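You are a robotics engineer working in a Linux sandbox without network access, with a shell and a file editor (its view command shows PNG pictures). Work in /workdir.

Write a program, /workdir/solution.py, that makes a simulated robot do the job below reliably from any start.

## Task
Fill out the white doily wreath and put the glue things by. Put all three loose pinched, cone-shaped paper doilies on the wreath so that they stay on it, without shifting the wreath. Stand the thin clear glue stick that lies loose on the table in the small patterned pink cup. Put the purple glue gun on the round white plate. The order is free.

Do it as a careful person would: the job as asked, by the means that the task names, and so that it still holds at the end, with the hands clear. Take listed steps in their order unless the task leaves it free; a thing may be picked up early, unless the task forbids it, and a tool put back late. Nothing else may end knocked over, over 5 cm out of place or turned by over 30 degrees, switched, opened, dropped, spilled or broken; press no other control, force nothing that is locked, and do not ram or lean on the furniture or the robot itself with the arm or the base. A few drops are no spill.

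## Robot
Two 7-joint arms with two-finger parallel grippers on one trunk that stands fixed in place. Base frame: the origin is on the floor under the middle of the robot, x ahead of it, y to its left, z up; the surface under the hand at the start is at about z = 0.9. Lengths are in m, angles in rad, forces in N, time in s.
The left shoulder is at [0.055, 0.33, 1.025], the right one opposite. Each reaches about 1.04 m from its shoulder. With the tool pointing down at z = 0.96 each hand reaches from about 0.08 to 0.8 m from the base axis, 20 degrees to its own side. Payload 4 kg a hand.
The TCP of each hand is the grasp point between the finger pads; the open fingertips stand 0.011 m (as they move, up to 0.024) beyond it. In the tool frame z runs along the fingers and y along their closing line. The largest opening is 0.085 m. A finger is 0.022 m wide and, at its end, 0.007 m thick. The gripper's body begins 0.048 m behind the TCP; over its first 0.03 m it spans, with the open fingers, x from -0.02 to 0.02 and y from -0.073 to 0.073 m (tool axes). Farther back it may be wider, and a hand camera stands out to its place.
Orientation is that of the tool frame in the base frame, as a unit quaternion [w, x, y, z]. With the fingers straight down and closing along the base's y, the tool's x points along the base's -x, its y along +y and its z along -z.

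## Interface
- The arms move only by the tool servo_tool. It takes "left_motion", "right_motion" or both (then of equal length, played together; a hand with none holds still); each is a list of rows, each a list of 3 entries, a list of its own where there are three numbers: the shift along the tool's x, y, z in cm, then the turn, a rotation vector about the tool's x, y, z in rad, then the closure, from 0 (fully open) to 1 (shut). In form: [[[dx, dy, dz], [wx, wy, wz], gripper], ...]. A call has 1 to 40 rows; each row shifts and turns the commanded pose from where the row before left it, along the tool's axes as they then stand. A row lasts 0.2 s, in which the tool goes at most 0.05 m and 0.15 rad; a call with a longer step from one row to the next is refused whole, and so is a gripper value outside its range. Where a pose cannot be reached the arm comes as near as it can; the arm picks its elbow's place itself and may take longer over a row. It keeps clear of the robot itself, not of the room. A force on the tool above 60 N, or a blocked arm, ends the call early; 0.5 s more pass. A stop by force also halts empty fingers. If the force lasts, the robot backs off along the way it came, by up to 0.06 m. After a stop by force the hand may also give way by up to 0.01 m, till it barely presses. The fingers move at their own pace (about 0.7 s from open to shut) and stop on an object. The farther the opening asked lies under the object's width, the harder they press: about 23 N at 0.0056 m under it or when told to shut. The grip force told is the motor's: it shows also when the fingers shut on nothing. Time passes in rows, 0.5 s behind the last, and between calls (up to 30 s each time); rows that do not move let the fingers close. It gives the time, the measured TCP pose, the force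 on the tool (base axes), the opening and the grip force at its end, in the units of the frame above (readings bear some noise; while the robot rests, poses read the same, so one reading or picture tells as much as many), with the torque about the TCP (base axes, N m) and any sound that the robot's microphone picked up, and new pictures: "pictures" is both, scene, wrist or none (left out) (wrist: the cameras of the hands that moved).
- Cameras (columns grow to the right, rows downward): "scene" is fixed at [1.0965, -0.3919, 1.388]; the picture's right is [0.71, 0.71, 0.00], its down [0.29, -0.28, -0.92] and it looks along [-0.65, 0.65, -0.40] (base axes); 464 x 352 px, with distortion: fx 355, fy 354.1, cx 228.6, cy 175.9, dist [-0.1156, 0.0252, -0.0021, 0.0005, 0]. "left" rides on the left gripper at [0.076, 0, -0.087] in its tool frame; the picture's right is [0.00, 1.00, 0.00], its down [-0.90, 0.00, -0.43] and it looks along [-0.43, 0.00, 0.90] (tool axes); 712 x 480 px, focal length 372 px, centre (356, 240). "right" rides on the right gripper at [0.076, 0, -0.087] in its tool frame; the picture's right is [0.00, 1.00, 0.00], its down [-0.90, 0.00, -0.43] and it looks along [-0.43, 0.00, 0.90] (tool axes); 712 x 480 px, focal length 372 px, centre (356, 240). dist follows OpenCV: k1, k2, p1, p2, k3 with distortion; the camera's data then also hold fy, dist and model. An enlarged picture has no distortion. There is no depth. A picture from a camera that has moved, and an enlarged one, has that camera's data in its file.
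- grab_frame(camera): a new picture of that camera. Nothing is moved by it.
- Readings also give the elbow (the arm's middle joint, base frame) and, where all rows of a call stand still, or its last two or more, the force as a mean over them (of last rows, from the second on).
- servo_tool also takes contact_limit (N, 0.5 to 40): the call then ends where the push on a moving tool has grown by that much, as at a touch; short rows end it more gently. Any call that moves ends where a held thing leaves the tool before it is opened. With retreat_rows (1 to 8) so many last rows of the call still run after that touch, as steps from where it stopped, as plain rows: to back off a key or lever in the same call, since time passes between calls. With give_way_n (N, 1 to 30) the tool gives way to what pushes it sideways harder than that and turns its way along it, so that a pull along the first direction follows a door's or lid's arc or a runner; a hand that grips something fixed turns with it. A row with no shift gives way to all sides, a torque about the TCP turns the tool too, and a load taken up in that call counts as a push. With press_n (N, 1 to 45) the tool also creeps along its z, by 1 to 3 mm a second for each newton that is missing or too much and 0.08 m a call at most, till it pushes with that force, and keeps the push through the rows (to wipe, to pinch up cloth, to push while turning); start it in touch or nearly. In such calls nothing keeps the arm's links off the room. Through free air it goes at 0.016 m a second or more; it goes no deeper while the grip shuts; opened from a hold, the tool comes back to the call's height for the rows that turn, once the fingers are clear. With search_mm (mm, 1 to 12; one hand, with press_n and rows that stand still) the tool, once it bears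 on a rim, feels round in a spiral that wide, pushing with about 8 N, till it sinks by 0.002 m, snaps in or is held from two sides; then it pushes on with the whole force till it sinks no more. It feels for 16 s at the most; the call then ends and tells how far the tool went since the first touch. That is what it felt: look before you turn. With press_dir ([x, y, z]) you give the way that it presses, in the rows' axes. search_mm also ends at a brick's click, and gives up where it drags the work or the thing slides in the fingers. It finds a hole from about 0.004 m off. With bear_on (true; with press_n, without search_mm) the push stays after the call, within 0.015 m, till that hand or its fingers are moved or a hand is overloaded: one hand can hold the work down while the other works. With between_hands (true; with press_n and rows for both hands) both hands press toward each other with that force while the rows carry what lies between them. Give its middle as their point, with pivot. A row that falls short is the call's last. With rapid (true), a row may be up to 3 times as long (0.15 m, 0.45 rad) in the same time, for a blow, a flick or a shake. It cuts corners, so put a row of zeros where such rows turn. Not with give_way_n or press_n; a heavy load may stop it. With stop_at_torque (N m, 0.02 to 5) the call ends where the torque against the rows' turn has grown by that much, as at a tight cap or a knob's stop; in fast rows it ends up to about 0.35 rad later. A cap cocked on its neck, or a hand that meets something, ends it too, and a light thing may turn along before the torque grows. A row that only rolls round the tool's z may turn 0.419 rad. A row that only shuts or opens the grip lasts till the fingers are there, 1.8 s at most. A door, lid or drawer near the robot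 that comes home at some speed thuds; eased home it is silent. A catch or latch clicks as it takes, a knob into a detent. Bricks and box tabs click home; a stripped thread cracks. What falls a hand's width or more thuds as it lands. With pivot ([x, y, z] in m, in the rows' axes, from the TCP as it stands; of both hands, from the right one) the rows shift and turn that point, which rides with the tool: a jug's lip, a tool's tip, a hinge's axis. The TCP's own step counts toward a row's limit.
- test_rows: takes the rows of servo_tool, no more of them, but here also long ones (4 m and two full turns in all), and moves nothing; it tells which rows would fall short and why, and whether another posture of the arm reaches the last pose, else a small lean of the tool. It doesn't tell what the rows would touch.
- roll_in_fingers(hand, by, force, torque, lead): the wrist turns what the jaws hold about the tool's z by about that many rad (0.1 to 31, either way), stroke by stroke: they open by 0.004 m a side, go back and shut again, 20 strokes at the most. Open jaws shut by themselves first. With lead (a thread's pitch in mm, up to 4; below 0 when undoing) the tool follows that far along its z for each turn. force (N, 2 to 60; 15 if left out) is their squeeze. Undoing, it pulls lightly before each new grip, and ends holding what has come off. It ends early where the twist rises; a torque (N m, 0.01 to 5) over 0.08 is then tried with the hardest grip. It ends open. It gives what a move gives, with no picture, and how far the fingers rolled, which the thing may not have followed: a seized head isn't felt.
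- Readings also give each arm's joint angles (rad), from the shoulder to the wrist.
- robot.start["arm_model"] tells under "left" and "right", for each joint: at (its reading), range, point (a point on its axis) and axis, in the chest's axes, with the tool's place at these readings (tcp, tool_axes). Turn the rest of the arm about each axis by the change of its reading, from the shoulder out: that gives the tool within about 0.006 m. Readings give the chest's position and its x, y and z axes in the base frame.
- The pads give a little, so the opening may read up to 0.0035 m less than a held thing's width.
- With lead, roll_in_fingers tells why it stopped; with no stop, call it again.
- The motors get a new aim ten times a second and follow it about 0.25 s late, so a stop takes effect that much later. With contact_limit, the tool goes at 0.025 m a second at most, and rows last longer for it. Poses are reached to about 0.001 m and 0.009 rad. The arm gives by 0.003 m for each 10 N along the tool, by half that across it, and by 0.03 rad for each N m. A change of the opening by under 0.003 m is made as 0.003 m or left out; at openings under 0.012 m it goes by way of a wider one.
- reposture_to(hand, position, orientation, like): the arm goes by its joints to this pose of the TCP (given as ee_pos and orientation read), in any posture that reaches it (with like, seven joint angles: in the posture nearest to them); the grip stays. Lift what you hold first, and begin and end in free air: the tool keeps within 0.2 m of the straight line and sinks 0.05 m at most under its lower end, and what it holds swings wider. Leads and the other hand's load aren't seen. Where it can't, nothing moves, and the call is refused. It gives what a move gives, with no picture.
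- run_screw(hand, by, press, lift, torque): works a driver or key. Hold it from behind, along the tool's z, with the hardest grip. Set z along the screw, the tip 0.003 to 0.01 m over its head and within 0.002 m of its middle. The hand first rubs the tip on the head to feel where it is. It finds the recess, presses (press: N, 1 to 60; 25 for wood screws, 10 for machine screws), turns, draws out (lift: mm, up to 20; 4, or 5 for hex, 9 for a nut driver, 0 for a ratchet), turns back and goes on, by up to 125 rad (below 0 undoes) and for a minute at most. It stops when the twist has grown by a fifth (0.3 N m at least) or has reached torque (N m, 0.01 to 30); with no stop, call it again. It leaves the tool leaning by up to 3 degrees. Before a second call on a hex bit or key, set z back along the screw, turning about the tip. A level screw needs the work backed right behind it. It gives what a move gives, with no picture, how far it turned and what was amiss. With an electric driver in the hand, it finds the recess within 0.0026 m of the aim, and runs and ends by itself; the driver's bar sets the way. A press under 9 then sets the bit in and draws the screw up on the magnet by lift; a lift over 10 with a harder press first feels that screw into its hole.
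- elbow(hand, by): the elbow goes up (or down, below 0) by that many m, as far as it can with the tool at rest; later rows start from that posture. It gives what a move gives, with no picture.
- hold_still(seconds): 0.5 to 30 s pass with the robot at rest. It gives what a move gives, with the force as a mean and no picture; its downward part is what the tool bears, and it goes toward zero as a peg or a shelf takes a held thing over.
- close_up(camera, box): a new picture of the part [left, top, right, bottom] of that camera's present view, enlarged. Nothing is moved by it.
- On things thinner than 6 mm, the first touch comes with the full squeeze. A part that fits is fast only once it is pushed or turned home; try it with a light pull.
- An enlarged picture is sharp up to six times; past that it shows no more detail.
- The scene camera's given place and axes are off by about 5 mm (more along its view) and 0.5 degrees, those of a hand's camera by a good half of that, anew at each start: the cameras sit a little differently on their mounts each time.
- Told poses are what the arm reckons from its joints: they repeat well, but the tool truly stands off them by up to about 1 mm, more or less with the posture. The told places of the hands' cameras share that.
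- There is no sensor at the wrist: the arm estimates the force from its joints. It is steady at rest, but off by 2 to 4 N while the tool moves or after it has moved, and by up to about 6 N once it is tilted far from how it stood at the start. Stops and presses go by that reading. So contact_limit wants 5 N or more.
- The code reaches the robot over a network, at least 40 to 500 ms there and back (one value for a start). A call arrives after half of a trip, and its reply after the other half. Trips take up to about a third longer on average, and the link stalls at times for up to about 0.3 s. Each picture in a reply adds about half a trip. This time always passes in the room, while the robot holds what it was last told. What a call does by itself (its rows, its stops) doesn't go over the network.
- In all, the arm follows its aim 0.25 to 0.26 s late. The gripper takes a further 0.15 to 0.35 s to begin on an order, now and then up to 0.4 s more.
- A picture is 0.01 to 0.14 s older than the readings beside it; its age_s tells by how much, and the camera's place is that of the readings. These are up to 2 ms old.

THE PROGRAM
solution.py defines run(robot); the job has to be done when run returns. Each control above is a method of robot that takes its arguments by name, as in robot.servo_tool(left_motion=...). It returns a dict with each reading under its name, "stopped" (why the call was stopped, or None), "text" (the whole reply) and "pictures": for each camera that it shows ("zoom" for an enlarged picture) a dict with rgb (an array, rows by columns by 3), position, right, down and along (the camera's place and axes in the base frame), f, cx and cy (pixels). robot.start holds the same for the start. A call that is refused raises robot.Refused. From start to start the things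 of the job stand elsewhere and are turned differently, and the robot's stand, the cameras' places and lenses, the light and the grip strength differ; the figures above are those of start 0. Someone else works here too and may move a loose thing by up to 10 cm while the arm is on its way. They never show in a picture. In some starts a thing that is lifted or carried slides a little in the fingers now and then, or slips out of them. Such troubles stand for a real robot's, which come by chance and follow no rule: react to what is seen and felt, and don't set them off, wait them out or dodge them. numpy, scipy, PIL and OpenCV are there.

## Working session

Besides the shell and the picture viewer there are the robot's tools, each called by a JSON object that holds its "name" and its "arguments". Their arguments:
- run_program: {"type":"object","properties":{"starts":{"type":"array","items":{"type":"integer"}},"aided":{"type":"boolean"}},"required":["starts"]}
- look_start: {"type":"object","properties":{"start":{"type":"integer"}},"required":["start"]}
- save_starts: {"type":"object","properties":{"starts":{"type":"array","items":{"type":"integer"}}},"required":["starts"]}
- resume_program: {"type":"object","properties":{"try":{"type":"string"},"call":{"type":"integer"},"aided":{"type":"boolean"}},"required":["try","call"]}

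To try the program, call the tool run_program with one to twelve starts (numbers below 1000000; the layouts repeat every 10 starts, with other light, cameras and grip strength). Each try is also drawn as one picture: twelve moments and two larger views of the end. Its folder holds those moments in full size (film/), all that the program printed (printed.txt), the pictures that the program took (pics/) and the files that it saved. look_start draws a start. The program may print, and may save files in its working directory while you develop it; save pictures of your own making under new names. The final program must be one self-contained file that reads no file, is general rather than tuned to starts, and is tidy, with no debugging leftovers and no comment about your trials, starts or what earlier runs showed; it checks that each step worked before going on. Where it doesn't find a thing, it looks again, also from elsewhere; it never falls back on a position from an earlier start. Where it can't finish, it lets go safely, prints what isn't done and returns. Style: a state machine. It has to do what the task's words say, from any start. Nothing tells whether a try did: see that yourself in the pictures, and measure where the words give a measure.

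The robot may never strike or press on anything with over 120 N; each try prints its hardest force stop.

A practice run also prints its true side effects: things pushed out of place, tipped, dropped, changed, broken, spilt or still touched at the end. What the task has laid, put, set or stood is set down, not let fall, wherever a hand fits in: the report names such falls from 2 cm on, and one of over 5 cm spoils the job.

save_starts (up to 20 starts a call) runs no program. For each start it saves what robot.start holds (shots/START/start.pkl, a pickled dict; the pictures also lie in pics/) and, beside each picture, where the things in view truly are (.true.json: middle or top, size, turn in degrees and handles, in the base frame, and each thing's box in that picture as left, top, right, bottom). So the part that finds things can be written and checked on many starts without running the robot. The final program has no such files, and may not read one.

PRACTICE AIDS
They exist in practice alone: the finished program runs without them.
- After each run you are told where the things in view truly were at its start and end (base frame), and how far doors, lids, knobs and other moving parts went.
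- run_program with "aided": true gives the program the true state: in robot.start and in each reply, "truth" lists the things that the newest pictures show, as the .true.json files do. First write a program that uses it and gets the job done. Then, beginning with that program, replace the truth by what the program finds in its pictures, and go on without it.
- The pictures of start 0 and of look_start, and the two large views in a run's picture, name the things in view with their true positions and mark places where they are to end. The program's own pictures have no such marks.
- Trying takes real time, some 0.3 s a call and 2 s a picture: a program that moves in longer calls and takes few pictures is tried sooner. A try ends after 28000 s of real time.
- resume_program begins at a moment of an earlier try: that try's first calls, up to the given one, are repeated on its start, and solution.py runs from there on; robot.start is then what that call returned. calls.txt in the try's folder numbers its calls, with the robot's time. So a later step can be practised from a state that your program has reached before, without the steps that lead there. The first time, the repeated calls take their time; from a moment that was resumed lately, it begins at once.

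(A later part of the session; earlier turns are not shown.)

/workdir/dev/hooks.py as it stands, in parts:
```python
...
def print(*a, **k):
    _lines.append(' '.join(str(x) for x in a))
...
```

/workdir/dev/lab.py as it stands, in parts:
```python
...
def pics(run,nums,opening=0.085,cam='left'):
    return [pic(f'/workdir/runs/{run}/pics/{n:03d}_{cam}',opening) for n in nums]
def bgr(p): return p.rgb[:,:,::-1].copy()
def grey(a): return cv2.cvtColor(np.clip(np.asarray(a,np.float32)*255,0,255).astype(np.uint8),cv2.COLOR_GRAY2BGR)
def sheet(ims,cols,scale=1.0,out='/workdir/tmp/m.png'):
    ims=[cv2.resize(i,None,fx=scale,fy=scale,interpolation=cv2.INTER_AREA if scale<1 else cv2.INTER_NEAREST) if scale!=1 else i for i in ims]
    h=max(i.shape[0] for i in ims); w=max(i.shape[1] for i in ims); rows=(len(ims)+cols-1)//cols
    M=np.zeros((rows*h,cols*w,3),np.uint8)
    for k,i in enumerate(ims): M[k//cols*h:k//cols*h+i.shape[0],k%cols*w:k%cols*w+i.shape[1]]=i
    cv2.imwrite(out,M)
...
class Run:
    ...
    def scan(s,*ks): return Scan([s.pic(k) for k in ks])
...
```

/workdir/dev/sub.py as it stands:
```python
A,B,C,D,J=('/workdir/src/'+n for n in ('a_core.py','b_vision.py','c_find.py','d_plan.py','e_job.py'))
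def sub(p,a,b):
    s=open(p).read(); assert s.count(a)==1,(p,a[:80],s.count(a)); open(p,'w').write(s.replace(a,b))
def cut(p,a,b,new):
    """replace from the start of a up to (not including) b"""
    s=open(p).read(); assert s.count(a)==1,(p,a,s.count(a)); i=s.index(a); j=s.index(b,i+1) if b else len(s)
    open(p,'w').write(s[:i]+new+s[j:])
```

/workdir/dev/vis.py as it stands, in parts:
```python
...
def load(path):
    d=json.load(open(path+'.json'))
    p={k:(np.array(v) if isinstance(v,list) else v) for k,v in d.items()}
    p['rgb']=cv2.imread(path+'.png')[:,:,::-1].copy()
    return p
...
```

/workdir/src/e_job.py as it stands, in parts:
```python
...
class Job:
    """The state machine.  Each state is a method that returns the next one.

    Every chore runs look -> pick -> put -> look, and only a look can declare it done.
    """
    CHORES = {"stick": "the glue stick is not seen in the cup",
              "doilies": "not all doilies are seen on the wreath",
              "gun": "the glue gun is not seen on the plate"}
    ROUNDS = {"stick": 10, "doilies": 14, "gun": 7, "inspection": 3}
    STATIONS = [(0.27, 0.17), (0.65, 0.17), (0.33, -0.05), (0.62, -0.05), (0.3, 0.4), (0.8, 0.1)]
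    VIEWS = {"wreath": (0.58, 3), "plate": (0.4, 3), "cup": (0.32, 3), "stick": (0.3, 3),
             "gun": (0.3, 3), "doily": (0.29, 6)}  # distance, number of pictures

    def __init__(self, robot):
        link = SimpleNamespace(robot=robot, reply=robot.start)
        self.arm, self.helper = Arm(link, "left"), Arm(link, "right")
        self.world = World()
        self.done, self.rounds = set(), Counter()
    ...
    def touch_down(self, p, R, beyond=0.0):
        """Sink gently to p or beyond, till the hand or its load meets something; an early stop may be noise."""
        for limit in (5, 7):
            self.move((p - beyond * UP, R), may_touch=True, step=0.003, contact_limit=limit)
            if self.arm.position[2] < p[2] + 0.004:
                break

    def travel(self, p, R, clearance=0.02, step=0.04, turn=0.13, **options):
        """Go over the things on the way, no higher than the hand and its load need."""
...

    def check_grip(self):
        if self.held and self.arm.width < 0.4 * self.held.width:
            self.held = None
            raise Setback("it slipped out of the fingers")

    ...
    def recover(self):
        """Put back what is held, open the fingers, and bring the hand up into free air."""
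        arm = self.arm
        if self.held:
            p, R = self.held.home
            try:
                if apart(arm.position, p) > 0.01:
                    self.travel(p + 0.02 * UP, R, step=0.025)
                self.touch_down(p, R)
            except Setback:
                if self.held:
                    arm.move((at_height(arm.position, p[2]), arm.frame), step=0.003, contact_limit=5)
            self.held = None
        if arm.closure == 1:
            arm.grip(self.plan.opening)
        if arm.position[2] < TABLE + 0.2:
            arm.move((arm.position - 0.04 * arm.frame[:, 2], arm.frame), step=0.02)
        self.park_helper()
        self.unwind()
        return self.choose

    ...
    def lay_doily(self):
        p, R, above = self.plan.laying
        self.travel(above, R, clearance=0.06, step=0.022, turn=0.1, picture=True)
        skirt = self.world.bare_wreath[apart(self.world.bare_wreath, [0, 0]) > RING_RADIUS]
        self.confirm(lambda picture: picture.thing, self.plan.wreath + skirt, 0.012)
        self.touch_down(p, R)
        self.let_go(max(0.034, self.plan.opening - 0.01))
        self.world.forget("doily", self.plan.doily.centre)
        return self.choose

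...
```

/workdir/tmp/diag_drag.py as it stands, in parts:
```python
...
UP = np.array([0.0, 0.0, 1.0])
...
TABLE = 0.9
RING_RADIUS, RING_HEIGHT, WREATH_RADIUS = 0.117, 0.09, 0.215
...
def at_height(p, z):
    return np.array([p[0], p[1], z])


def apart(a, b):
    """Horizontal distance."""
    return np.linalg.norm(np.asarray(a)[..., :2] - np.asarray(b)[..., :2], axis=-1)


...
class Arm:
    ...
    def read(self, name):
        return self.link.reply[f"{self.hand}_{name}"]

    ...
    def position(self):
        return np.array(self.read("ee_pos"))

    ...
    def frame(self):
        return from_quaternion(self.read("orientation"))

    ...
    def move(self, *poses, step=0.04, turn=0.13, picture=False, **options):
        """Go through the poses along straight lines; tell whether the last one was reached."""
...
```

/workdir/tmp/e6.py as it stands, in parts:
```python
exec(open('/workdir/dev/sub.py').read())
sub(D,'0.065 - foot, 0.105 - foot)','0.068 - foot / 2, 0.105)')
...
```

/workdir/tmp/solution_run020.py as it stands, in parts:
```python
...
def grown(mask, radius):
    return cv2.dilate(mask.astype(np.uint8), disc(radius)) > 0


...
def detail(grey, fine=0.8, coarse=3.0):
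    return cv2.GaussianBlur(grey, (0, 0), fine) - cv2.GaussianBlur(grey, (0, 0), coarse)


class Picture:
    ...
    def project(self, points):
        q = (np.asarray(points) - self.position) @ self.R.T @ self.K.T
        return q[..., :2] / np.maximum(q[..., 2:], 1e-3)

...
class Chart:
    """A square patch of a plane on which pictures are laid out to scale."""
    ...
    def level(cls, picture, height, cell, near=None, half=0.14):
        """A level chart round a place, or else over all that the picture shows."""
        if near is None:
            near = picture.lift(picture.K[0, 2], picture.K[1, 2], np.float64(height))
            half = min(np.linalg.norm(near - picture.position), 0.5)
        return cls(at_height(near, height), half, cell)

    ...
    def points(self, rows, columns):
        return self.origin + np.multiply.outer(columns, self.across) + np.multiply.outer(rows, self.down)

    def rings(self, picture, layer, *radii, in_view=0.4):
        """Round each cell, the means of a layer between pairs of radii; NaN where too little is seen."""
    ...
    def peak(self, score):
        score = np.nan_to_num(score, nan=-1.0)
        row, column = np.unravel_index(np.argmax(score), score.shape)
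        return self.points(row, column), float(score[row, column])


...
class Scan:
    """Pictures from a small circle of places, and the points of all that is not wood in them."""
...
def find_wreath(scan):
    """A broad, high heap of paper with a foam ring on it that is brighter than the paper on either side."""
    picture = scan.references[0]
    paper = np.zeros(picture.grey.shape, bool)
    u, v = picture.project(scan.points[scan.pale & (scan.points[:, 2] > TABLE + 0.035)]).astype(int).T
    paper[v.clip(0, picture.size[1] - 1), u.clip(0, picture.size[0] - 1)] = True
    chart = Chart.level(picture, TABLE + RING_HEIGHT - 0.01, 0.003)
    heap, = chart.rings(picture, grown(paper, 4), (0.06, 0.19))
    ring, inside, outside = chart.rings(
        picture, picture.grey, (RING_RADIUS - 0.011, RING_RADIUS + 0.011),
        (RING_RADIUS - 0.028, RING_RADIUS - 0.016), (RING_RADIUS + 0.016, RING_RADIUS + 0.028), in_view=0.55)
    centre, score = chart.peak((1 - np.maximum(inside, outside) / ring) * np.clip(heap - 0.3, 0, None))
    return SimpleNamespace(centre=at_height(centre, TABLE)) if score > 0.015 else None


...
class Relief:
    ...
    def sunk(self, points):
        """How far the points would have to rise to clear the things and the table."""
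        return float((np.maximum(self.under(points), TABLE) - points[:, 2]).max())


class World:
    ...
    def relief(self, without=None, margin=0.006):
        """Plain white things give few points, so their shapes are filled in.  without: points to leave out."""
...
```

```bash
cd /workdir && cat > tmp/w74.py <<'E'
exec(open('/workdir/dev/lab.py').read())
DEBUG=False
fs=sorted(glob.glob('/workdir/runs/021_start74/pics/*_left.json'))
ds=[json.load(open(f)) for f in fs]
P=np.array([d['position'] for d in ds])
for f,p in list(zip(fs,P))[:130]: print(os.path.basename(f)[:3],p.round(2),end=' | ')
E
python3 tmp/w74.py
```

```text
000 [0.3  0.39 1.27] | 004 [0.6  0.19 1.37] | 005 [0.56 0.21 1.37] | 006 [0.56 0.17 1.37] | 007 [0.6  0.19 1.37] | 009 [0.56 0.21 1.37] | 010 [0.56 0.17 1.37] | 011 [0.3  0.17 1.34] | 013 [0.26 0.19 1.34] | 014 [0.26 0.15 1.34] | 015 [0.23 0.05 1.22] | 017 [0.2  0.07 1.22] | 018 [0.2  0.03 1.22] | 019 [0.22 0.17 1.2 ] | 021 [0.18 0.19 1.2 ] | 022 [0.19 0.15 1.2 ] | 023 [0.18 0.25 1.05] | 027 [0.18 0.25 1.01] | 034 [0.23 0.05 1.22] | 035 [0.2  0.07 1.22] | 036 [0.2  0.03 1.22] | 038 [0.27 0.16 1.2 ] | 039 [0.24 0.18 1.2 ] | 040 [0.24 0.14 1.2 ] | 042 [0.23 0.25 1.05] | 046 [0.23 0.25 1.01] | 057 [0.23 0.05 1.22] | 058 [0.2  0.07 1.22] | 060 [0.2  0.03 1.22] | 061 [0.25 0.18 1.2 ] | 062 [0.21 0.2  1.2 ] | 064 [0.22 0.16 1.2 ] | 065 [0.26 0.22 1.08] | 069 [0.25 0.22 1.04] | 087 [0.24 0.05 1.22] | 088 [0.2  0.07 1.22] | 089 [0.2  0.03 1.22] | 090 [0.3  0.17 1.34] | 092 [0.26 0.19 1.34] | 093 [0.26 0.15 1.34] | 094 [0.33 0.4  1.34] | 095 [0.29 0.42 1.34] | 096 [0.29 0.38 1.34] | 098 [ 0.36 -0.06  1.38] | 099 [ 0.32 -0.03  1.38] | 100 [ 0.32 -0.08  1.38] | 101 [ 0.58 -0.01  1.37] | 103 [0.54 0.01 1.37] | 104 [ 0.55 -0.03  1.37] | 105 [0.6  0.19 1.37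] | 106 [0.56 0.21 1.37] | 107 [0.56 0.17 1.37] | 108 [0.67 0.15 1.35] | 110 [0.64 0.17 1.35] | 111 [0.64 0.13 1.35] | 114 [0.3  0.17 1.34] | 115 [0.26 0.19 1.34] | 117 [0.26 0.15 1.34] | 118 [0.33 0.4  1.34] | 119 [0.29 0.42 1.34] | 120 [0.29 0.38 1.34] | 121 [ 0.36 -0.06  1.38] | 123 [ 0.32 -0.04  1.38] | 124 [ 0.32 -0.08  1.38] | 125 [ 0.58 -0.01  1.37] | 126 [0.54 0.01 1.37] | 127 [ 0.55 -0.03  1.37] | 128 [0.6  0.19 1.37] | 130 [0.56 0.21 1.37] | 131 [0.57 0.17 1.37] | 132 [0.43 0.37 1.45] | 133 [0.39 0.39 1.45] | 134 [0.39 0.35 1.45] | 135 [0.47 0.38 1.19] | 137 [0.45 0.42 1.19] | 138 [0.41 0.42 1.19] | 139 [0.39 0.38 1.19] | 140 [0.41 0.35 1.19] | 141 [0.45 0.35 1.19] | 142 [0.47 0.44 1.19] | 143 [0.45 0.48 1.19] | 144 [0.41 0.48 1.19] | 146 [0.39 0.44 1.19] | 147 [0.41 0.41 1.19] | 148 [0.45 0.41 1.19] | 149 [0.49 0.33 1.19] | 150 [0.47 0.36 1.19] | 151 [0.43 0.36 1.19] | 152 [0.41 0.33 1.19] | 153 [0.43 0.29 1.19] | 154 [0.47 0.29 1.19] | 156 [0.62 0.31 1.19] | 157 [0.61 0.34 1.19] | 158 [0.57 0.34 1.19] | 159 [0.55 0.31 1.19] | 160 [0.57 0.27 1.19] | 161 [0.61 0.28 1.19] | 162 [0.62 0.22 1.19] | 164 [0.6  0.25 1.19] | 165 [0.56 0.26 1.19] | 166 [0.54 0.22 1.19] | 167 [0.56 0.19 1.19] | 168 [0.6  0.19 1.19] | 169 [0.58 0.02 1.19] | 170 [0.56 0.05 1.19] | 171 [0.52 0.05 1.19] | 172 [0.5  0.02 1.19] | 173 [ 0.52 -0.02  1.19] | 175 [ 0.56 -0.01  1.19] | 176 [0.63 0.1  1.19] | 177 [0.61 0.13 1.19] | 178 [0.57 0.13 1.19] | 179 [0.55 0.1  1.19] | 180 [0.57 0.06 1.19] | 181 [0.61 0.07 1.19] | 182 [0.66 0.14 1.1 ] | 184 [0.66 0.13 1.05] | 187 [0.64 0.62 1.17] | 192 [0.43 0.37 1.45] | 193 [0.39 0.39 1.45] | 194 [0.39 0.35 1.45] | 195 [ 0.59 -0.    1.19] | 196 [0.57 0.03 1.19] | 197 [0.53 0.03 1.19] | 198 [ 0.51 -0.    1.19] | 199 [ 0.53 -0.03  1.19] | 200 [ 0.57 -0.03  1.19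] | 201 [ 0.52 -0.11  1.09] | 203 [ 0.55 -0.09  1.04] | 206 [0.47 0.39 1.17] | 
```

```bash
cd /workdir && cat > tmp/w74.py <<'E'
exec(open('/workdir/dev/lab.py').read())
G=[(4,5,6),(7,9,10),(11,13,14),(90,92,93),(94,95,96),(101,103,104),(105,106,107),(108,110,111),(118,119,120),(128,130,131),(132,133,134),(192,193,194)]
ims=[]
for g in G:
    DEBUG=False
    s=Scan(pics('021_start74',g))
    DEBUG=True
    print(g,end=' '); find_wreath(s)
    ims.append(bgr(s.references[0]))
sheet([ims[i] for i in (1,2,4,6,9,10)],3,0.7)
E
rm -f tmp/m.png; python3 tmp/w74.py
```

```text
(4, 5, 6) ring [0.5914 0.3882 0.98  ] 0.018833115696907043
(7, 9, 10) ring [0.595  0.3916 0.98  ] 0.0034575529862195253
(11, 13, 14) ring [0.4892 0.3973 0.98  ] 0.0002160075237043202
(90, 92, 93) ring [0.4932 0.3965 0.98  ] 0.00037110381526872516
(94, 95, 96) ring [0.3828 0.0909 0.98  ] -0.0
(101, 103, 104) ring [ 0.4868 -0.3315  0.98  ] -0.0
(105, 106, 107) ring [0.5931 0.3901 0.98  ] 0.007135443389415741
(108, 110, 111) ring [ 0.7561 -0.2107  0.98  ] -0.0
(118, 119, 120) ring [0.3805 0.0959 0.98  ] -0.0
(128, 130, 131) ring [0.5929 0.39   0.98  ] 0.01650669053196907
(132, 133, 134) ring [0.5914 0.3852 0.98  ] 0.023341301828622818
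(192, 193, 194) ring [0.5932 0.3844 0.98  ] 0.03917858004570007
```

View /workdir/tmp/m.png

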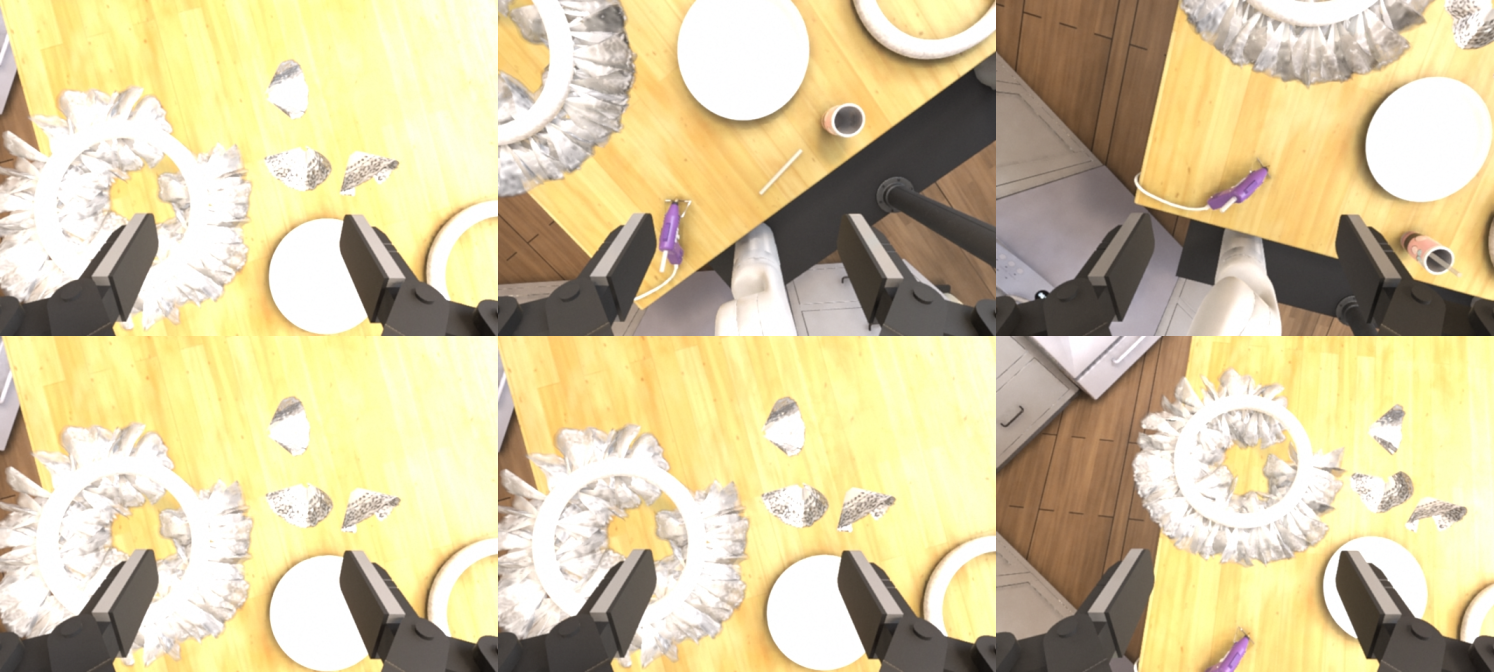

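```bash
cd /workdir && cat > tmp/wstat.py <<'E'
exec(open('/workdir/dev/lab.py').read())
import multiprocessing as mp
cv2.setNumThreads(1)
def parts(scan):
    picture = scan.references[0]
    paper = np.zeros(picture.grey.shape, bool)
    u, v = picture.project(scan.points[scan.pale & (scan.points[:, 2] > TABLE + 0.035)]).astype(int).T
    paper[v.clip(0, picture.size[1] - 1), u.clip(0, picture.size[0] - 1)] = True
    chart = Chart.level(picture, TABLE + RING_HEIGHT - 0.01, 0.003)
    heap, = chart.rings(picture, grown(paper, 4), (0.06, 0.19))
    ring, inside, outside = chart.rings(
        picture, picture.grey, (RING_RADIUS - 0.011, RING_RADIUS + 0.011),
        (RING_RADIUS - 0.028, RING_RADIUS - 0.016), (RING_RADIUS + 0.016, RING_RADIUS + 0.028), in_view=0.55)
    return chart,heap,1 - np.maximum(inside, outside) / ring
def work(run):
    fs=sorted(glob.glob(f'/workdir/runs/{run}/pics/*_left.json'))
    P=np.array([json.load(open(f))['position'] for f in fs]); N=[int(os.path.basename(f)[:3]) for f in fs]
    out=[];k=0
    while k+2<len(P):
        a,b,c=P[k:k+3]
        d=[np.linalg.norm(a-b),np.linalg.norm(b-c),np.linalg.norm(a-c)]
        if all(abs(x-0.0398)<0.004 for x in d):
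            if a[2]>1.3:
                s=Scan(pics(run,N[k:k+3])); out.append((N[k],a,)+parts(s))
            k+=3
        else: k+=1
    res=[]
    best=max((ch.peak(c*np.clip(h-0.3,0,None)) for n,a,ch,h,c in out),key=lambda x:x[1])[0]
    for n,a,ch,h,c in out:
        d=apart(ch.points(*np.indices(h.shape)),best)
        row=[n,round(a[2],2)]
        for off in (0.3,0.2):
            sc=np.nan_to_num(c*np.clip(h-off,0,None),nan=-1)
            row+= [sc[d<0.02].max() if (d<0.02).any() else -1, sc[d>0.03].max()]
        i=np.unravel_index(np.argmin(d),d.shape)
        res.append(row+[h[i],c[i],d[i]])
    return run,res
if __name__=='__main__':
    runs=[os.path.basename(d) for d in sorted(glob.glob('/workdir/runs/02[01]_*'))]
    with mp.Pool(2) as p: R=p.map(work,runs)
    pickle.dump(R,open('/workdir/tmp/wstat.pkl','wb'))
    for run,res in R:
        A=np.array(res,float); close=A[A[:,1]>1.42]
        print(run,'n',len(A),'far true %.4f'%A[1,2],'close true min %.4f'%(close[:,2].min() if len(close) else -9),'false max %.4f'%A[:,3].max(),'| off .2: far %.4f close %.4f false %.4f'%(A[1,4],close[:,4].min() if len(close) else -9,A[:,5].max()),'heap %.2f c %.3f'%tuple(A[1,6:8]))
E
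time python3 tmp/wstat.py
```

```text
020_start56 n 9 far true 0.1014 close true min 0.0612 false max 0.0280 | off .2: far 0.1215 close 0.0728 false 0.0340 heap 0.80 c 0.202
020_start57 n 10 far true 0.0729 close true min 0.0838 false max 0.0236 | off .2: far 0.0936 close 0.0994 false 0.0285 heap 0.65 c 0.198
020_start58 n 9 far true 0.0897 close true min 0.0850 false max 0.0206 | off .2: far 0.1082 close 0.1015 false 0.0246 heap 0.78 c 0.187
020_start59 n 9 far true 0.0830 close true min 0.0770 false max 0.0230 | off .2: far 0.1037 close 0.0914 false 0.0279 heap 0.70 c 0.185
020_start60 n 9 far true 0.0694 close true min 0.0813 false max 0.0231 | off .2: far 0.0838 close 0.0963 false 0.0281 heap 0.77 c 0.142
020_start61 n 9 far true 0.0737 close true min 0.0596 false max 0.0272 | off .2: far 0.0896 close 0.0710 false 0.0332 heap 0.76 c 0.151
020_start62 n 10 far true 0.0842 close true min 0.0751 false max 0.0221 | off .2: far 0.1027 close 0.0887 false 0.0273 heap 0.77 c 0.167
020_start63 n 10 far true 0.0917 close true min 0.0837 false max 0.0226 | off .2: far 0.1137 close 0.0994 false 0.0283 heap 0.71 c 0.206
020_start64 n 10 far true 0.0686 close true min 0.0587 false max 0.0167 | off .2: far 0.0847 close 0.0696 false 0.0208 heap 0.73 c 0.160
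020_start65 n 11 far true 0.0427 close true min 0.0367 false max 0.0139 | off .2: far 0.0576 close 0.0443 false 0.0192 heap 0.59 c 0.136
021_start66 n 9 far true 0.0762 close true min 0.0741 false max 0.0300 | off .2: far 0.0924 close 0.0877 false 0.0361 heap 0.77 c 0.155
021_start67 n 9 far true 0.0452 close true min 0.0542 false max 0.0243 | off .2: far 0.0608 close 0.0654 false 0.0294 heap 0.59 c nan
021_start68 n 9 far true 0.0938 close true min 0.0836 false max 0.0295 | off .2: far 0.1126 close 0.0991 false 0.0358 heap 0.79 c 0.189
021_start69 n 9 far true 0.0940 close true min 0.0635 false max 0.0198 | off .2: far 0.1174 close 0.0753 false 0.0236 heap 0.70 c 0.219
021_start70 n 9 far true 0.0660 close true min 0.0373 false max 0.0213 | off .2: far 0.0797 close 0.0453 false 0.0257 heap 0.78 c 0.137
021_start71 n 9 far true 0.0595 close true min 0.0524 false max 0.0194 | off .2: far 0.0728 close 0.0628 false 0.0238 heap 0.74 c 0.130
021_start72 n 11 far true 0.0347 close true min 0.0287 false max 0.0116 | off .2: far 0.0467 close 0.0352 false 0.0144 heap 0.59 c 0.120
021_start73 n 9 far true 0.0512 close true min 0.0675 false max 0.0125 | off .2: far 0.0657 close 0.0808 false 0.0167 heap 0.64 c 0.134
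021_start74 n 20 far true 0.0035 close true min 0.0157 false max 0.0176 | off .2: far 0.0062 close 0.0196 false 0.0218 heap 0.44 c 0.024
021_start75 n 12 far true 0.0419 close true min 0.0653 false max 0.0185 | off .2: far 0.0548 close 0.0778 false 0.0224 heap 0.62 c 0.130
021_start76 n 30 far true 0.0329 close true min 0.0261 false max 0.0206 | off .2: far 0.0412 close 0.0324 false 0.0251 heap 0.69 c 0.081
021_start78 n 10 far true 0.0670 close true min 0.0838 false max 0.0299 | off .2: far 0.0817 close 0.0998 false 0.0359 heap 0.77 c 0.072
real	1m51.621s
user	2m57.604s
sys	0m3.143s
```

```bash
cd /workdir && cat > tmp/wcache.py <<'E'
exec(open('/workdir/dev/lab.py').read())
import multiprocessing as mp
cv2.setNumThreads(1)
def work(run):
    fs=sorted(glob.glob(f'/workdir/runs/{run}/pics/*_left.json'))
    P=np.array([json.load(open(f))['position'] for f in fs]); N=[int(os.path.basename(f)[:3]) for f in fs]
    out=[];k=0
    while k+2<len(P):
        a,b,c=P[k:k+3]
        d=[np.linalg.norm(a-b),np.linalg.norm(b-c),np.linalg.norm(a-c)]
        if all(abs(x-0.0398)<0.004 for x in d):
            s=Scan(pics(run,N[k:k+3])); out.append((N[k],s.points[s.pale&(s.points[:,2]>TABLE+0.035)].astype(np.float32)))
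            k+=3
        else: k+=1
    pickle.dump(out,open(f'/workdir/tmp/wc_{run}.pkl','wb'))
if __name__=='__main__':
    runs=[os.path.basename(d) for d in sorted(glob.glob('/workdir/runs/02[01]_*')+glob.glob('/workdir/runs/019_*'))]
    with mp.Pool(2) as p: p.map(work,runs,1)
E
time python3 tmp/wcache.py; du -sh tmp/wc_* | tail -3; ls shots | head -30; python3 - <<'E'
import json,glob
for s in range(10):
    for f in sorted(glob.glob(f'/workdir/shots/{s}/pics/*scene.true.json')):
        d=json.load(open(f)); d=d if isinstance(d,list) else d.get('things',d)
        print(s,[(x['name'],x.get('centre')) for x in d if 'wreath' in x['name']])
E
```

```text
4.9M	tmp/wc_021_start75.pkl
8.8M	tmp/wc_021_start76.pkl
5.6M	tmp/wc_021_start78.pkl
0
1
10
11
12
13
14
15
16
17
18
19
2
3
4
5
6
7
8
9
0 [('doily wreath', [0.593, 0.341, 0.958])]
1 [('doily wreath', [0.593, 0.341, 0.958])]
2 [('doily wreath', [0.693, 0.391, 0.958])]
3 [('doily wreath', [0.643, 0.391, 0.958])]
4 [('doily wreath', [0.593, 0.391, 0.958])]
5 [('doily wreath', [0.693, 0.441, 0.958])]
6 [('doily wreath', [0.643, 0.341, 0.958])]
7 [('doily wreath', [0.643, 0.441, 0.958])]
8 [('doily wreath', [0.643, 0.341, 0.958])]
9 [('doily wreath', [0.693, 0.441, 0.958])]
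real	4m58.207s
user	9m28.413s
sys	0m7.677s
```

```bash
cd /workdir && cat > tmp/wvar.py <<'E'
exec(open('/workdir/dev/lab.py').read())
import multiprocessing as mp
cv2.setNumThreads(1)
T={0:(0.593,0.341),1:(0.593,0.341),2:(0.693,0.391),3:(0.643,0.391),4:(0.593,0.391),5:(0.693,0.441),6:(0.643,0.341),7:(0.643,0.441),8:(0.643,0.341),9:(0.693,0.441)}
RAD=(RING_RADIUS - 0.011, RING_RADIUS + 0.011),(RING_RADIUS - 0.028, RING_RADIUS - 0.016), (RING_RADIUS + 0.016, RING_RADIUS + 0.028)
def variants(picture,pts):
    paper = np.zeros(picture.grey.shape, bool)
    u, v = picture.project(pts).astype(int).T
    paper[v.clip(0, picture.size[1] - 1), u.clip(0, picture.size[0] - 1)] = True
    chart = Chart.level(picture, TABLE + RING_HEIGHT - 0.01, 0.003)
    heap, = chart.rings(picture, grown(paper, 4), (0.06, 0.19))
    heap8, = chart.rings(picture, grown(paper, 8), (0.06, 0.19))
    H=np.clip(heap-0.3,0,None); H8=np.clip(heap8-0.4,0,None)
    out={}
    r,i,o=chart.rings(picture, picture.grey,*RAD,in_view=0.55)
    out['old']=(1-np.maximum(i,o)/r)*H
    r,i,o=chart.rings(picture, picture.blue,*RAD,in_view=0.55)
    out['blue']=(1-np.maximum(i,o)/r)*H8
    out['blue norm']=(r-np.maximum(i,o))/(2*r-i-o+20).clip(10,None)*H8
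    out['blue255']=(r-np.maximum(i,o))/(275-np.maximum(i,o))*H8
    tex=cv2.blur(np.abs(detail(picture.grey,0.7,2.0)),(3,3))
    for name,rr in (('tex',0.007),):
        r2,i2,o2=chart.rings(picture, tex,(RING_RADIUS-rr,RING_RADIUS+rr),*RAD[1:],in_view=0.55)
        t=(np.minimum(i2,o2)-r2)/(np.minimum(i2,o2)+0.3)
        out[name]=t*H8
    out['both']=(t+(r-np.maximum(i,o))/(275-np.maximum(i,o)))/2*H8
    return chart,out
def work(run):
    res=[]; truth=np.array(T[int(run[-2:])%10])
    for n,pts in pickle.load(open(f'/workdir/tmp/wc_{run}.pkl','rb')):
        p=pics(run,[n])[0]
        ch,out=variants(p,pts)
        d=apart(ch.points(*np.indices((ch.n,ch.n))),truth)
        row={}
        for k,sc in out.items():
            sc=np.nan_to_num(sc,nan=-1); i=np.unravel_index(sc.argmax(),sc.shape)
            row[k]=(sc[i],d[i],sc[d>0.03].max(),ch.points(*i)[:2]-truth)
        res.append((run,n,p.position[2],row))
    return res
if __name__=='__main__':
    runs=[os.path.basename(d)[3:-4] for d in sorted(glob.glob('/workdir/tmp/wc_*'))]
    with mp.Pool(2) as p: R=sum(p.map(work,runs,1),[])
    pickle.dump(R,open('/workdir/tmp/wvar.pkl','wb'))
    for k in R[0][3]:
        close=[r for r in R if r[2]>1.42]; far=[r for r in R if r[1] in (7,8)]
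        c=np.array([r[3][k][:3] for r in close]); f=np.array([r[3][k][:3] for r in far]); a=np.array([r[3][k][:3] for r in R])
        print('%-10s'%k,'close n',len(c),'min',np.sort(c[:,0])[:4].round(3),'med %.3f'%np.median(c[:,0]),'err max %.3f'%c[:,1].max(),'ratio false %.2f'%(c[:,2]/c[:,0]).max(),'| far',np.sort(f[:,0])[:3].round(3),'err %.3f'%f[:,1].max(),'| wrong peaks',np.sort(a[a[:,1]>0.03,0])[::-1][:5].round(3))
E
time python3 tmp/wvar.py
```

```text
old        close n 135 min [0.016 0.022 0.024 0.026] med 0.078 err max 0.012 ratio false 0.74 | far [0.004 0.032 0.033] err 0.010 | wrong peaks [0.003 0.003 0.002 0.002 0.002]
blue       close n 135 min [0.043 0.051 0.058 0.06 ] med 0.106 err max 0.012 ratio false 0.48 | far [0.016 0.061 0.063] err 0.012 | wrong peaks [ 0.  0.  0. -0. -0.]
blue norm  close n 135 min [0.155 0.158 0.167 0.173] med 0.202 err max 0.014 ratio false 0.70 | far [0.066 0.123 0.131] err 0.017 | wrong peaks [ 0.001  0.001  0.    -0.    -0.   ]
blue255    close n 135 min [0.079 0.094 0.097 0.098] med 0.286 err max 0.012 ratio false 0.48 | far [0.1   0.101 0.109] err 0.012 | wrong peaks [ 0.  0.  0. -0. -0.]
tex        close n 135 min [0.183 0.194 0.195 0.199] med 0.315 err max 0.014 ratio false 0.48 | far [0.158 0.192 0.201] err 0.012 | wrong peaks [0.029 0.024 0.022 0.022 0.021]
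both       close n 135 min [0.156 0.159 0.16  0.172] med 0.295 err max 0.014 ratio false 0.37 | far [0.129 0.151 0.16 ] err 0.012 | wrong peaks [0.005 0.004 0.004 0.003 0.001]
real	0m32.659s
user	1m2.065s
sys	0m0.874s
```

```bash
cd /workdir && cat > tmp/edit.py <<'E'
exec(open('/workdir/dev/sub.py').read())
sub(C,'''    heap, = chart.rings(picture, grown(paper, 4), (0.06, 0.19))
    ring, inside, outside = chart.rings(
        picture, picture.grey, (RING_RADIUS''','''    heap, = chart.rings(picture, grown(paper, 8), (0.06, 0.19))
    ring, inside, outside = chart.rings(
        picture, picture.blue, (RING_RADIUS''')
sub(C,'''    centre, score = chart.peak((1 - np.maximum(inside, outside) / ring) * np.clip(heap - 0.3, 0, None))
''','''    beside = np.maximum(inside, outside)
    contrast = (ring - beside) / (275 - beside)  # against what is left below white, which glare uses up
    centre, score = chart.peak(contrast * np.clip(heap - 0.4, 0, None))
''')
sub(C,'if score > 0.015 else None','if score > 0.02 else None')
sub(J,'(0.3, 0.4), (0.8, 0.1)]','(0.3, 0.4), (0.62, 0.4), (0.8, 0.1)]')
sub(J,'''    def check_grip(self):
''','''    def carry(self, p, R, **options):
        """Travel slowly with a load that may catch on something, and go on gently after each such stop."""
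        for tries_left in reversed(range(12)):
            try:
                return self.travel(p, R, contact_limit=8, **options)
            except Setback:
                if not (self.held and tries_left):
                    raise

    def check_grip(self):
''')
sub(J,'''                    self.travel(p + 0.02 * UP, R, step=0.025)
                self.touch_down(p, R)
            except Setback:
                if self.held:
                    arm.move((at_height(arm.position, p[2]), arm.frame), step=0.003, contact_limit=5)
''','''                    self.carry(p + 0.02 * UP, R, step=0.025)
                self.touch_down(p, R)
            except Setback:
                if self.held:
                    load = arm.position + self.held.body @ arm.frame.T
                    gap = max(-self.world.relief(without=self.held.points).sunk(load), 0)
                    arm.move((arm.position - gap * UP, arm.frame), step=0.003, contact_limit=5)
''')
sub(J,'self.travel(above, R, clearance=0.06, step=0.022, turn=0.1, picture=True)','self.carry(above, R, clearance=0.06, step=0.022, turn=0.1, picture=True)')
E
python3 tmp/edit.py && cat dev/build.py && cat dev/brief.sh
```

```text
import glob,sys,re
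s=''.join(open(f).read() for f in sorted(glob.glob('/workdir/src/*.py')))
if 'final' in sys.argv:
    s=re.sub(r'^ *if DEBUG:.*\n','',s,flags=re.M).replace('DEBUG = False\n','')
    s=re.sub(r'    def log\(self, text\):\n.*\n\n','',s)
    assert 'DEBUG' not in s
else:
    s=s.replace('DEBUG = False','DEBUG = True\nnp.set_printoptions(precision=3, suppress=True, linewidth=200)')
    s+=open('/workdir/dev/hooks.py').read()
if 'sink' in sys.argv:
    s+='''
_spots, _n, _run = wreath_spots, [0], run
def wreath_spots(relief, wreath, taken, source):
    spots = _spots(relief, wreath, taken, source); _n[0] += 1
    return wreath + (spots - wreath) * 0.55 if _n[0] == _n[1] else spots
def run(robot):
    _n.append(1 + int(robot.start['left_ee_pos'][0] * 1e4) % 3); _run(robot)
'''
if 'drop' in sys.argv: s+=open('/workdir/dev/drop.py').read()
compile(s,'solution.py','exec')
open('/workdir/solution.py','w').write(s); print(len(s.splitlines()),'lines')
#!/bin/sh
# short log of a run
grep -vE '^(heap|ring|plate|cup|stick|gun|lump|   worth)' /workdir/runs/$1/log.txt | grep -v ' choose ' | cut -c1-${2:-190}
```

```bash
cd /workdir && python3 dev/build.py final && awk 'length>120' solution.py | wc -l && python3 -m pyflakes solution.py 2>&1 | head
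```

```text
1562 lines
0
python3.13: No module named pyflakes
```

{"name": "run_program", "arguments": {"starts": [74,76,78]}}

```text
start 74: the program ran to its end; ended at 465 s after 155 calls; force stops 0; side effects: none; picture: runs/042_start74/film.png
truly, at the start (base frame, m): pinched doily middle [0.583, 0.098, 0.919], its own corners [[0.555, 0.074, 0.962], [0.558, 0.142, 0.921], [0.569, 0.152, 0.906], [0.548, 0.072, 0.954]], 33% lying open; doily wreath middle [0.593, 0.391, 0.958], turned 0.0 degrees; pinched doily middle [0.55, -0.005, 0.922], its own corners [[0.516, 0.044, 0.932], [0.534, -0.05, 0.942], [0.534, -0.058, 0.929], [0.52, 0.041, 0.942]], 24% lying open; pinched doily middle [0.708, 0.098, 0.917], its own corners [[0.737, 0.071, 0.951], [0.667, 0.065, 0.906], [0.656, 0.076, 0.913], [0.749, 0.07, 0.942]], 32% lying open; glue stick middle [0.194, 0.176, 0.903], turned 100.0 degrees; candle cup top [0.21, 0.056, 0.904], turned 131.0 degrees; hot glue gun middle [0.228, 0.378, 0.92], turned -40.0 degrees; side plate middle [0.38, 0.11, 0.91], turned 0.0 degrees; small cup middle [0.21, 0.056, 0.935], turned 131.0 degrees; bare foam ring middle [0.3, -0.19, 0.913], turned 0.0 degrees
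truly, at the end (base frame, m): pinched doily middle [0.624, 0.528, 1.008], its own corners [[0.655, 0.511, 1.053], [0.582, 0.502, 1.018], [0.571, 0.509, 1.0], [0.653, 0.502, 1.046]], 33% lying open; doily wreath middle [0.593, 0.391, 0.958], turned 0.0 degrees; pinched doily middle [0.504, 0.488, 1.012], its own corners [[0.482, 0.531, 1.048], [0.489, 0.44, 1.02], [0.483, 0.437, 1.005], [0.489, 0.524, 1.055]], 28% lying open; pinched doily middle [0.481, 0.28, 0.998], its own corners [[0.499, 0.239, 1.026], [0.428, 0.277, 1.002], [0.426, 0.293, 1.009], [0.503, 0.232, 1.015]], 35% lying open; glue stick middle [0.211, 0.055, 0.955], turned 169.0 degrees; candle cup top [0.21, 0.056, 0.904], turned 131.0 degrees; hot glue gun middle [0.378, 0.11, 0.926], turned -41.0 degrees; side plate middle [0.38, 0.11, 0.91], turned 0.0 degrees; spare ribbon middle [0.355, -0.38, 0.9], its own corners [[0.534, -0.404, 0.9], [0.535, -0.366, 0.9], [0.176, -0.356, 0.9], [0.175, -0.394, 0.9]], 100% lying open; glue drip tile middle [0.335, -0.48, 0.903], turned 0.0 degrees; glue stick in the gun middle [0.376, 0.113, 0.975], slid to 0.0 (shut 0.0, open 0.036); jar of pearl beads middle [0.41, -0.6, 0.935], turned 0.0 degrees; wooden craft stick middle [0.49, -0.45, 0.901], turned -2.0 degrees; wooden craft stick middle [0.49, -0.477, 0.901], turned 0.0 degrees; coral ribbon spool middle [0.205, -0.485, 0.913], turned 30.0 degrees; wooden craft stick middle [0.49, -0.504, 0.901], turned 2.0 degrees
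truly, parts that move: glue stick in the gun slides from 0 (shut) to 36 (open) mm: 0 at the start, 0 to 0 on the way, 0 at the end; glue gun trigger slides from 0 (shut) to 8 (open) mm: -0 at the start, -0 to -0 on the way, -0 at the end
lift_stick: a thing is no longer where it was seen
All done.

start 76: the program ran to its end; ended at 480 s after 151 calls; force stops 0; side effects: none; picture: runs/042_start76/film.png
truly, at the start (base frame, m): pinched doily middle [0.633, 0.048, 0.919], its own corners [[0.605, 0.024, 0.962], [0.608, 0.092, 0.921], [0.619, 0.102, 0.906], [0.598, 0.022, 0.954]], 33% lying open; doily wreath middle [0.643, 0.341, 0.958], turned 0.0 degrees; pinched doily middle [0.6, -0.055, 0.922], its own corners [[0.566, -0.006, 0.932], [0.584, -0.1, 0.942], [0.584, -0.108, 0.929], [0.57, -0.009, 0.942]], 24% lying open; pinched doily middle [0.758, 0.048, 0.917], its own corners [[0.787, 0.021, 0.951], [0.717, 0.015, 0.906], [0.706, 0.026, 0.913], [0.799, 0.02, 0.942]], 32% lying open; glue stick middle [0.244, 0.126, 0.903], turned 100.0 degrees; candle cup top [0.245, -0.056, 0.904], turned 140.0 degrees; hot glue gun middle [0.278, 0.328, 0.92], turned -40.0 degrees; side plate middle [0.43, 0.06, 0.91], turned 0.0 degrees; glue stick in the gun middle [0.275, 0.33, 0.969], slid to 0.0 (shut 0.0, open 0.036); small cup middle [0.245, -0.056, 0.935], turned 140.0 degrees; bare foam ring middle [0.35, -0.24, 0.913], turned 0.0 degrees
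truly, at the end (base frame, m): pinched doily middle [0.677, 0.477, 1.004], its own corners [[0.726, 0.452, 0.99], [0.667, 0.449, 1.045], [0.649, 0.459, 1.05], [0.719, 0.446, 0.986]], 33% lying open; doily wreath middle [0.643, 0.341, 0.958], turned 0.0 degrees; pinched doily middle [0.579, 0.457, 1.01], its own corners [[0.569, 0.506, 1.044], [0.556, 0.413, 1.026], [0.549, 0.41, 1.012], [0.576, 0.499, 1.05]], 28% lying open; pinched doily middle [0.538, 0.225, 0.999], its own corners [[0.548, 0.182, 1.028], [0.485, 0.231, 1.002], [0.486, 0.248, 1.008], [0.548, 0.175, 1.018]], 34% lying open; glue stick middle [0.245, -0.059, 0.955], turned -134.0 degrees; candle cup top [0.245, -0.056, 0.904], turned 140.0 degrees; hot glue gun middle [0.433, 0.057, 0.926], turned -40.0 degrees; side plate middle [0.43, 0.06, 0.91], turned 0.0 degrees; spare ribbon middle [0.405, -0.43, 0.9], its own corners [[0.584, -0.454, 0.9], [0.585, -0.416, 0.9], [0.226, -0.406, 0.9], [0.225, -0.444, 0.9]], 100% lying open; glue stick in the gun middle [0.43, 0.06, 0.975], slid to 0.0 (shut 0.0, open 0.036); glue drip tile middle [0.385, -0.53, 0.903], turned 0.0 degrees; coral ribbon spool middle [0.255, -0.535, 0.913], turned 30.0 degrees; bare foam ring middle [0.35, -0.24, 0.913], turned 0.0 degrees; glue gun trigger middle [0.428, 0.061, 0.931], slid to -0.0 (shut 0.0, open 0.008); wooden craft stick middle [0.54, -0.5, 0.901], turned -2.0 degrees; wooden craft stick middle [0.54, -0.527, 0.901], turned 0.0 degrees
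truly, parts that move: glue stick in the gun slides from 0 (shut) to 36 (open) mm: 0 at the start, 0 to 0 on the way, 0 at the end; glue gun trigger slides from 0 (shut) to 8 (open) mm: -0 at the start, -0 to -0 on the way, -0 at the end
All done.

start 78: the program ran to its end; ended at 457 s after 152 calls; force stops 0; side effects: none; picture: runs/042_start78/film.png
truly, at the start (base frame, m): pinched doily middle [0.633, 0.048, 0.919], its own corners [[0.605, 0.024, 0.962], [0.608, 0.092, 0.921], [0.619, 0.102, 0.906], [0.598, 0.022, 0.954]], 33% lying open; doily wreath middle [0.643, 0.341, 0.958], turned 0.0 degrees; pinched doily middle [0.6, -0.055, 0.922], its own corners [[0.566, -0.006, 0.932], [0.584, -0.1, 0.942], [0.584, -0.108, 0.929], [0.57, -0.009, 0.942]], 24% lying open; pinched doily middle [0.758, 0.048, 0.917], its own corners [[0.787, 0.021, 0.951], [0.717, 0.015, 0.906], [0.706, 0.026, 0.913], [0.799, 0.02, 0.942]], 32% lying open; glue stick middle [0.244, 0.126, 0.903], turned 100.0 degrees; candle cup top [0.258, 0.009, 0.904], turned 60.0 degrees; hot glue gun middle [0.278, 0.328, 0.92], turned -40.0 degrees; side plate middle [0.43, 0.06, 0.91], turned 0.0 degrees; glue stick in the gun middle [0.275, 0.33, 0.969], slid to 0.0 (shut 0.0, open 0.036); small cup middle [0.258, 0.009, 0.935], turned 60.0 degrees; bare foam ring middle [0.35, -0.24, 0.913], turned 0.0 degrees
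truly, at the end (base frame, m): pinched doily middle [0.661, 0.477, 1.004], its own corners [[0.654, 0.432, 1.038], [0.62, 0.503, 1.016], [0.623, 0.52, 1.004], [0.645, 0.43, 1.029]], 36% lying open; doily wreath middle [0.643, 0.341, 0.958], turned 0.0 degrees; pinched doily middle [0.529, 0.42, 1.01], its own corners [[0.506, 0.471, 1.036], [0.514, 0.375, 1.029], [0.509, 0.369, 1.016], [0.513, 0.466, 1.044]], 27% lying open; pinched doily middle [0.554, 0.233, 1.006], its own corners [[0.544, 0.189, 1.033], [0.505, 0.252, 0.995], [0.508, 0.267, 1.003], [0.547, 0.181, 1.023]], 30% lying open; glue stick middle [0.259, 0.004, 0.955], turned -129.0 degrees; candle cup top [0.258, 0.009, 0.904], turned 60.0 degrees; hot glue gun middle [0.436, 0.062, 0.926], turned -45.0 degrees; side plate middle [0.43, 0.06, 0.91], turned 0.0 degrees; spare ribbon middle [0.405, -0.43, 0.9], its own corners [[0.584, -0.454, 0.9], [0.585, -0.416, 0.9], [0.226, -0.406, 0.9], [0.225, -0.444, 0.9]], 100% lying open; glue stick in the gun middle [0.434, 0.065, 0.975], slid to 0.0 (shut 0.0, open 0.036); glue drip tile middle [0.385, -0.53, 0.903], turned 0.0 degrees; coral ribbon spool middle [0.255, -0.535, 0.913], turned 30.0 degrees; bare foam ring middle [0.35, -0.24, 0.913], turned 0.0 degrees; glue gun trigger middle [0.432, 0.067, 0.931], slid to -0.0 (shut 0.0, open 0.008); wooden craft stick middle [0.54, -0.5, 0.901], turned -2.0 degrees; wooden craft stick middle [0.54, -0.527, 0.901], turned 0.0 degrees
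truly, parts that move: glue stick in the gun slides from 0 (shut) to 36 (open) mm: 0 at the start, 0 to 0 on the way, 0 at the end; glue gun trigger slides from 0 (shut) to 8 (open) mm: -0 at the start, -0 to -0 on the way, -0 at the end
All done.
```

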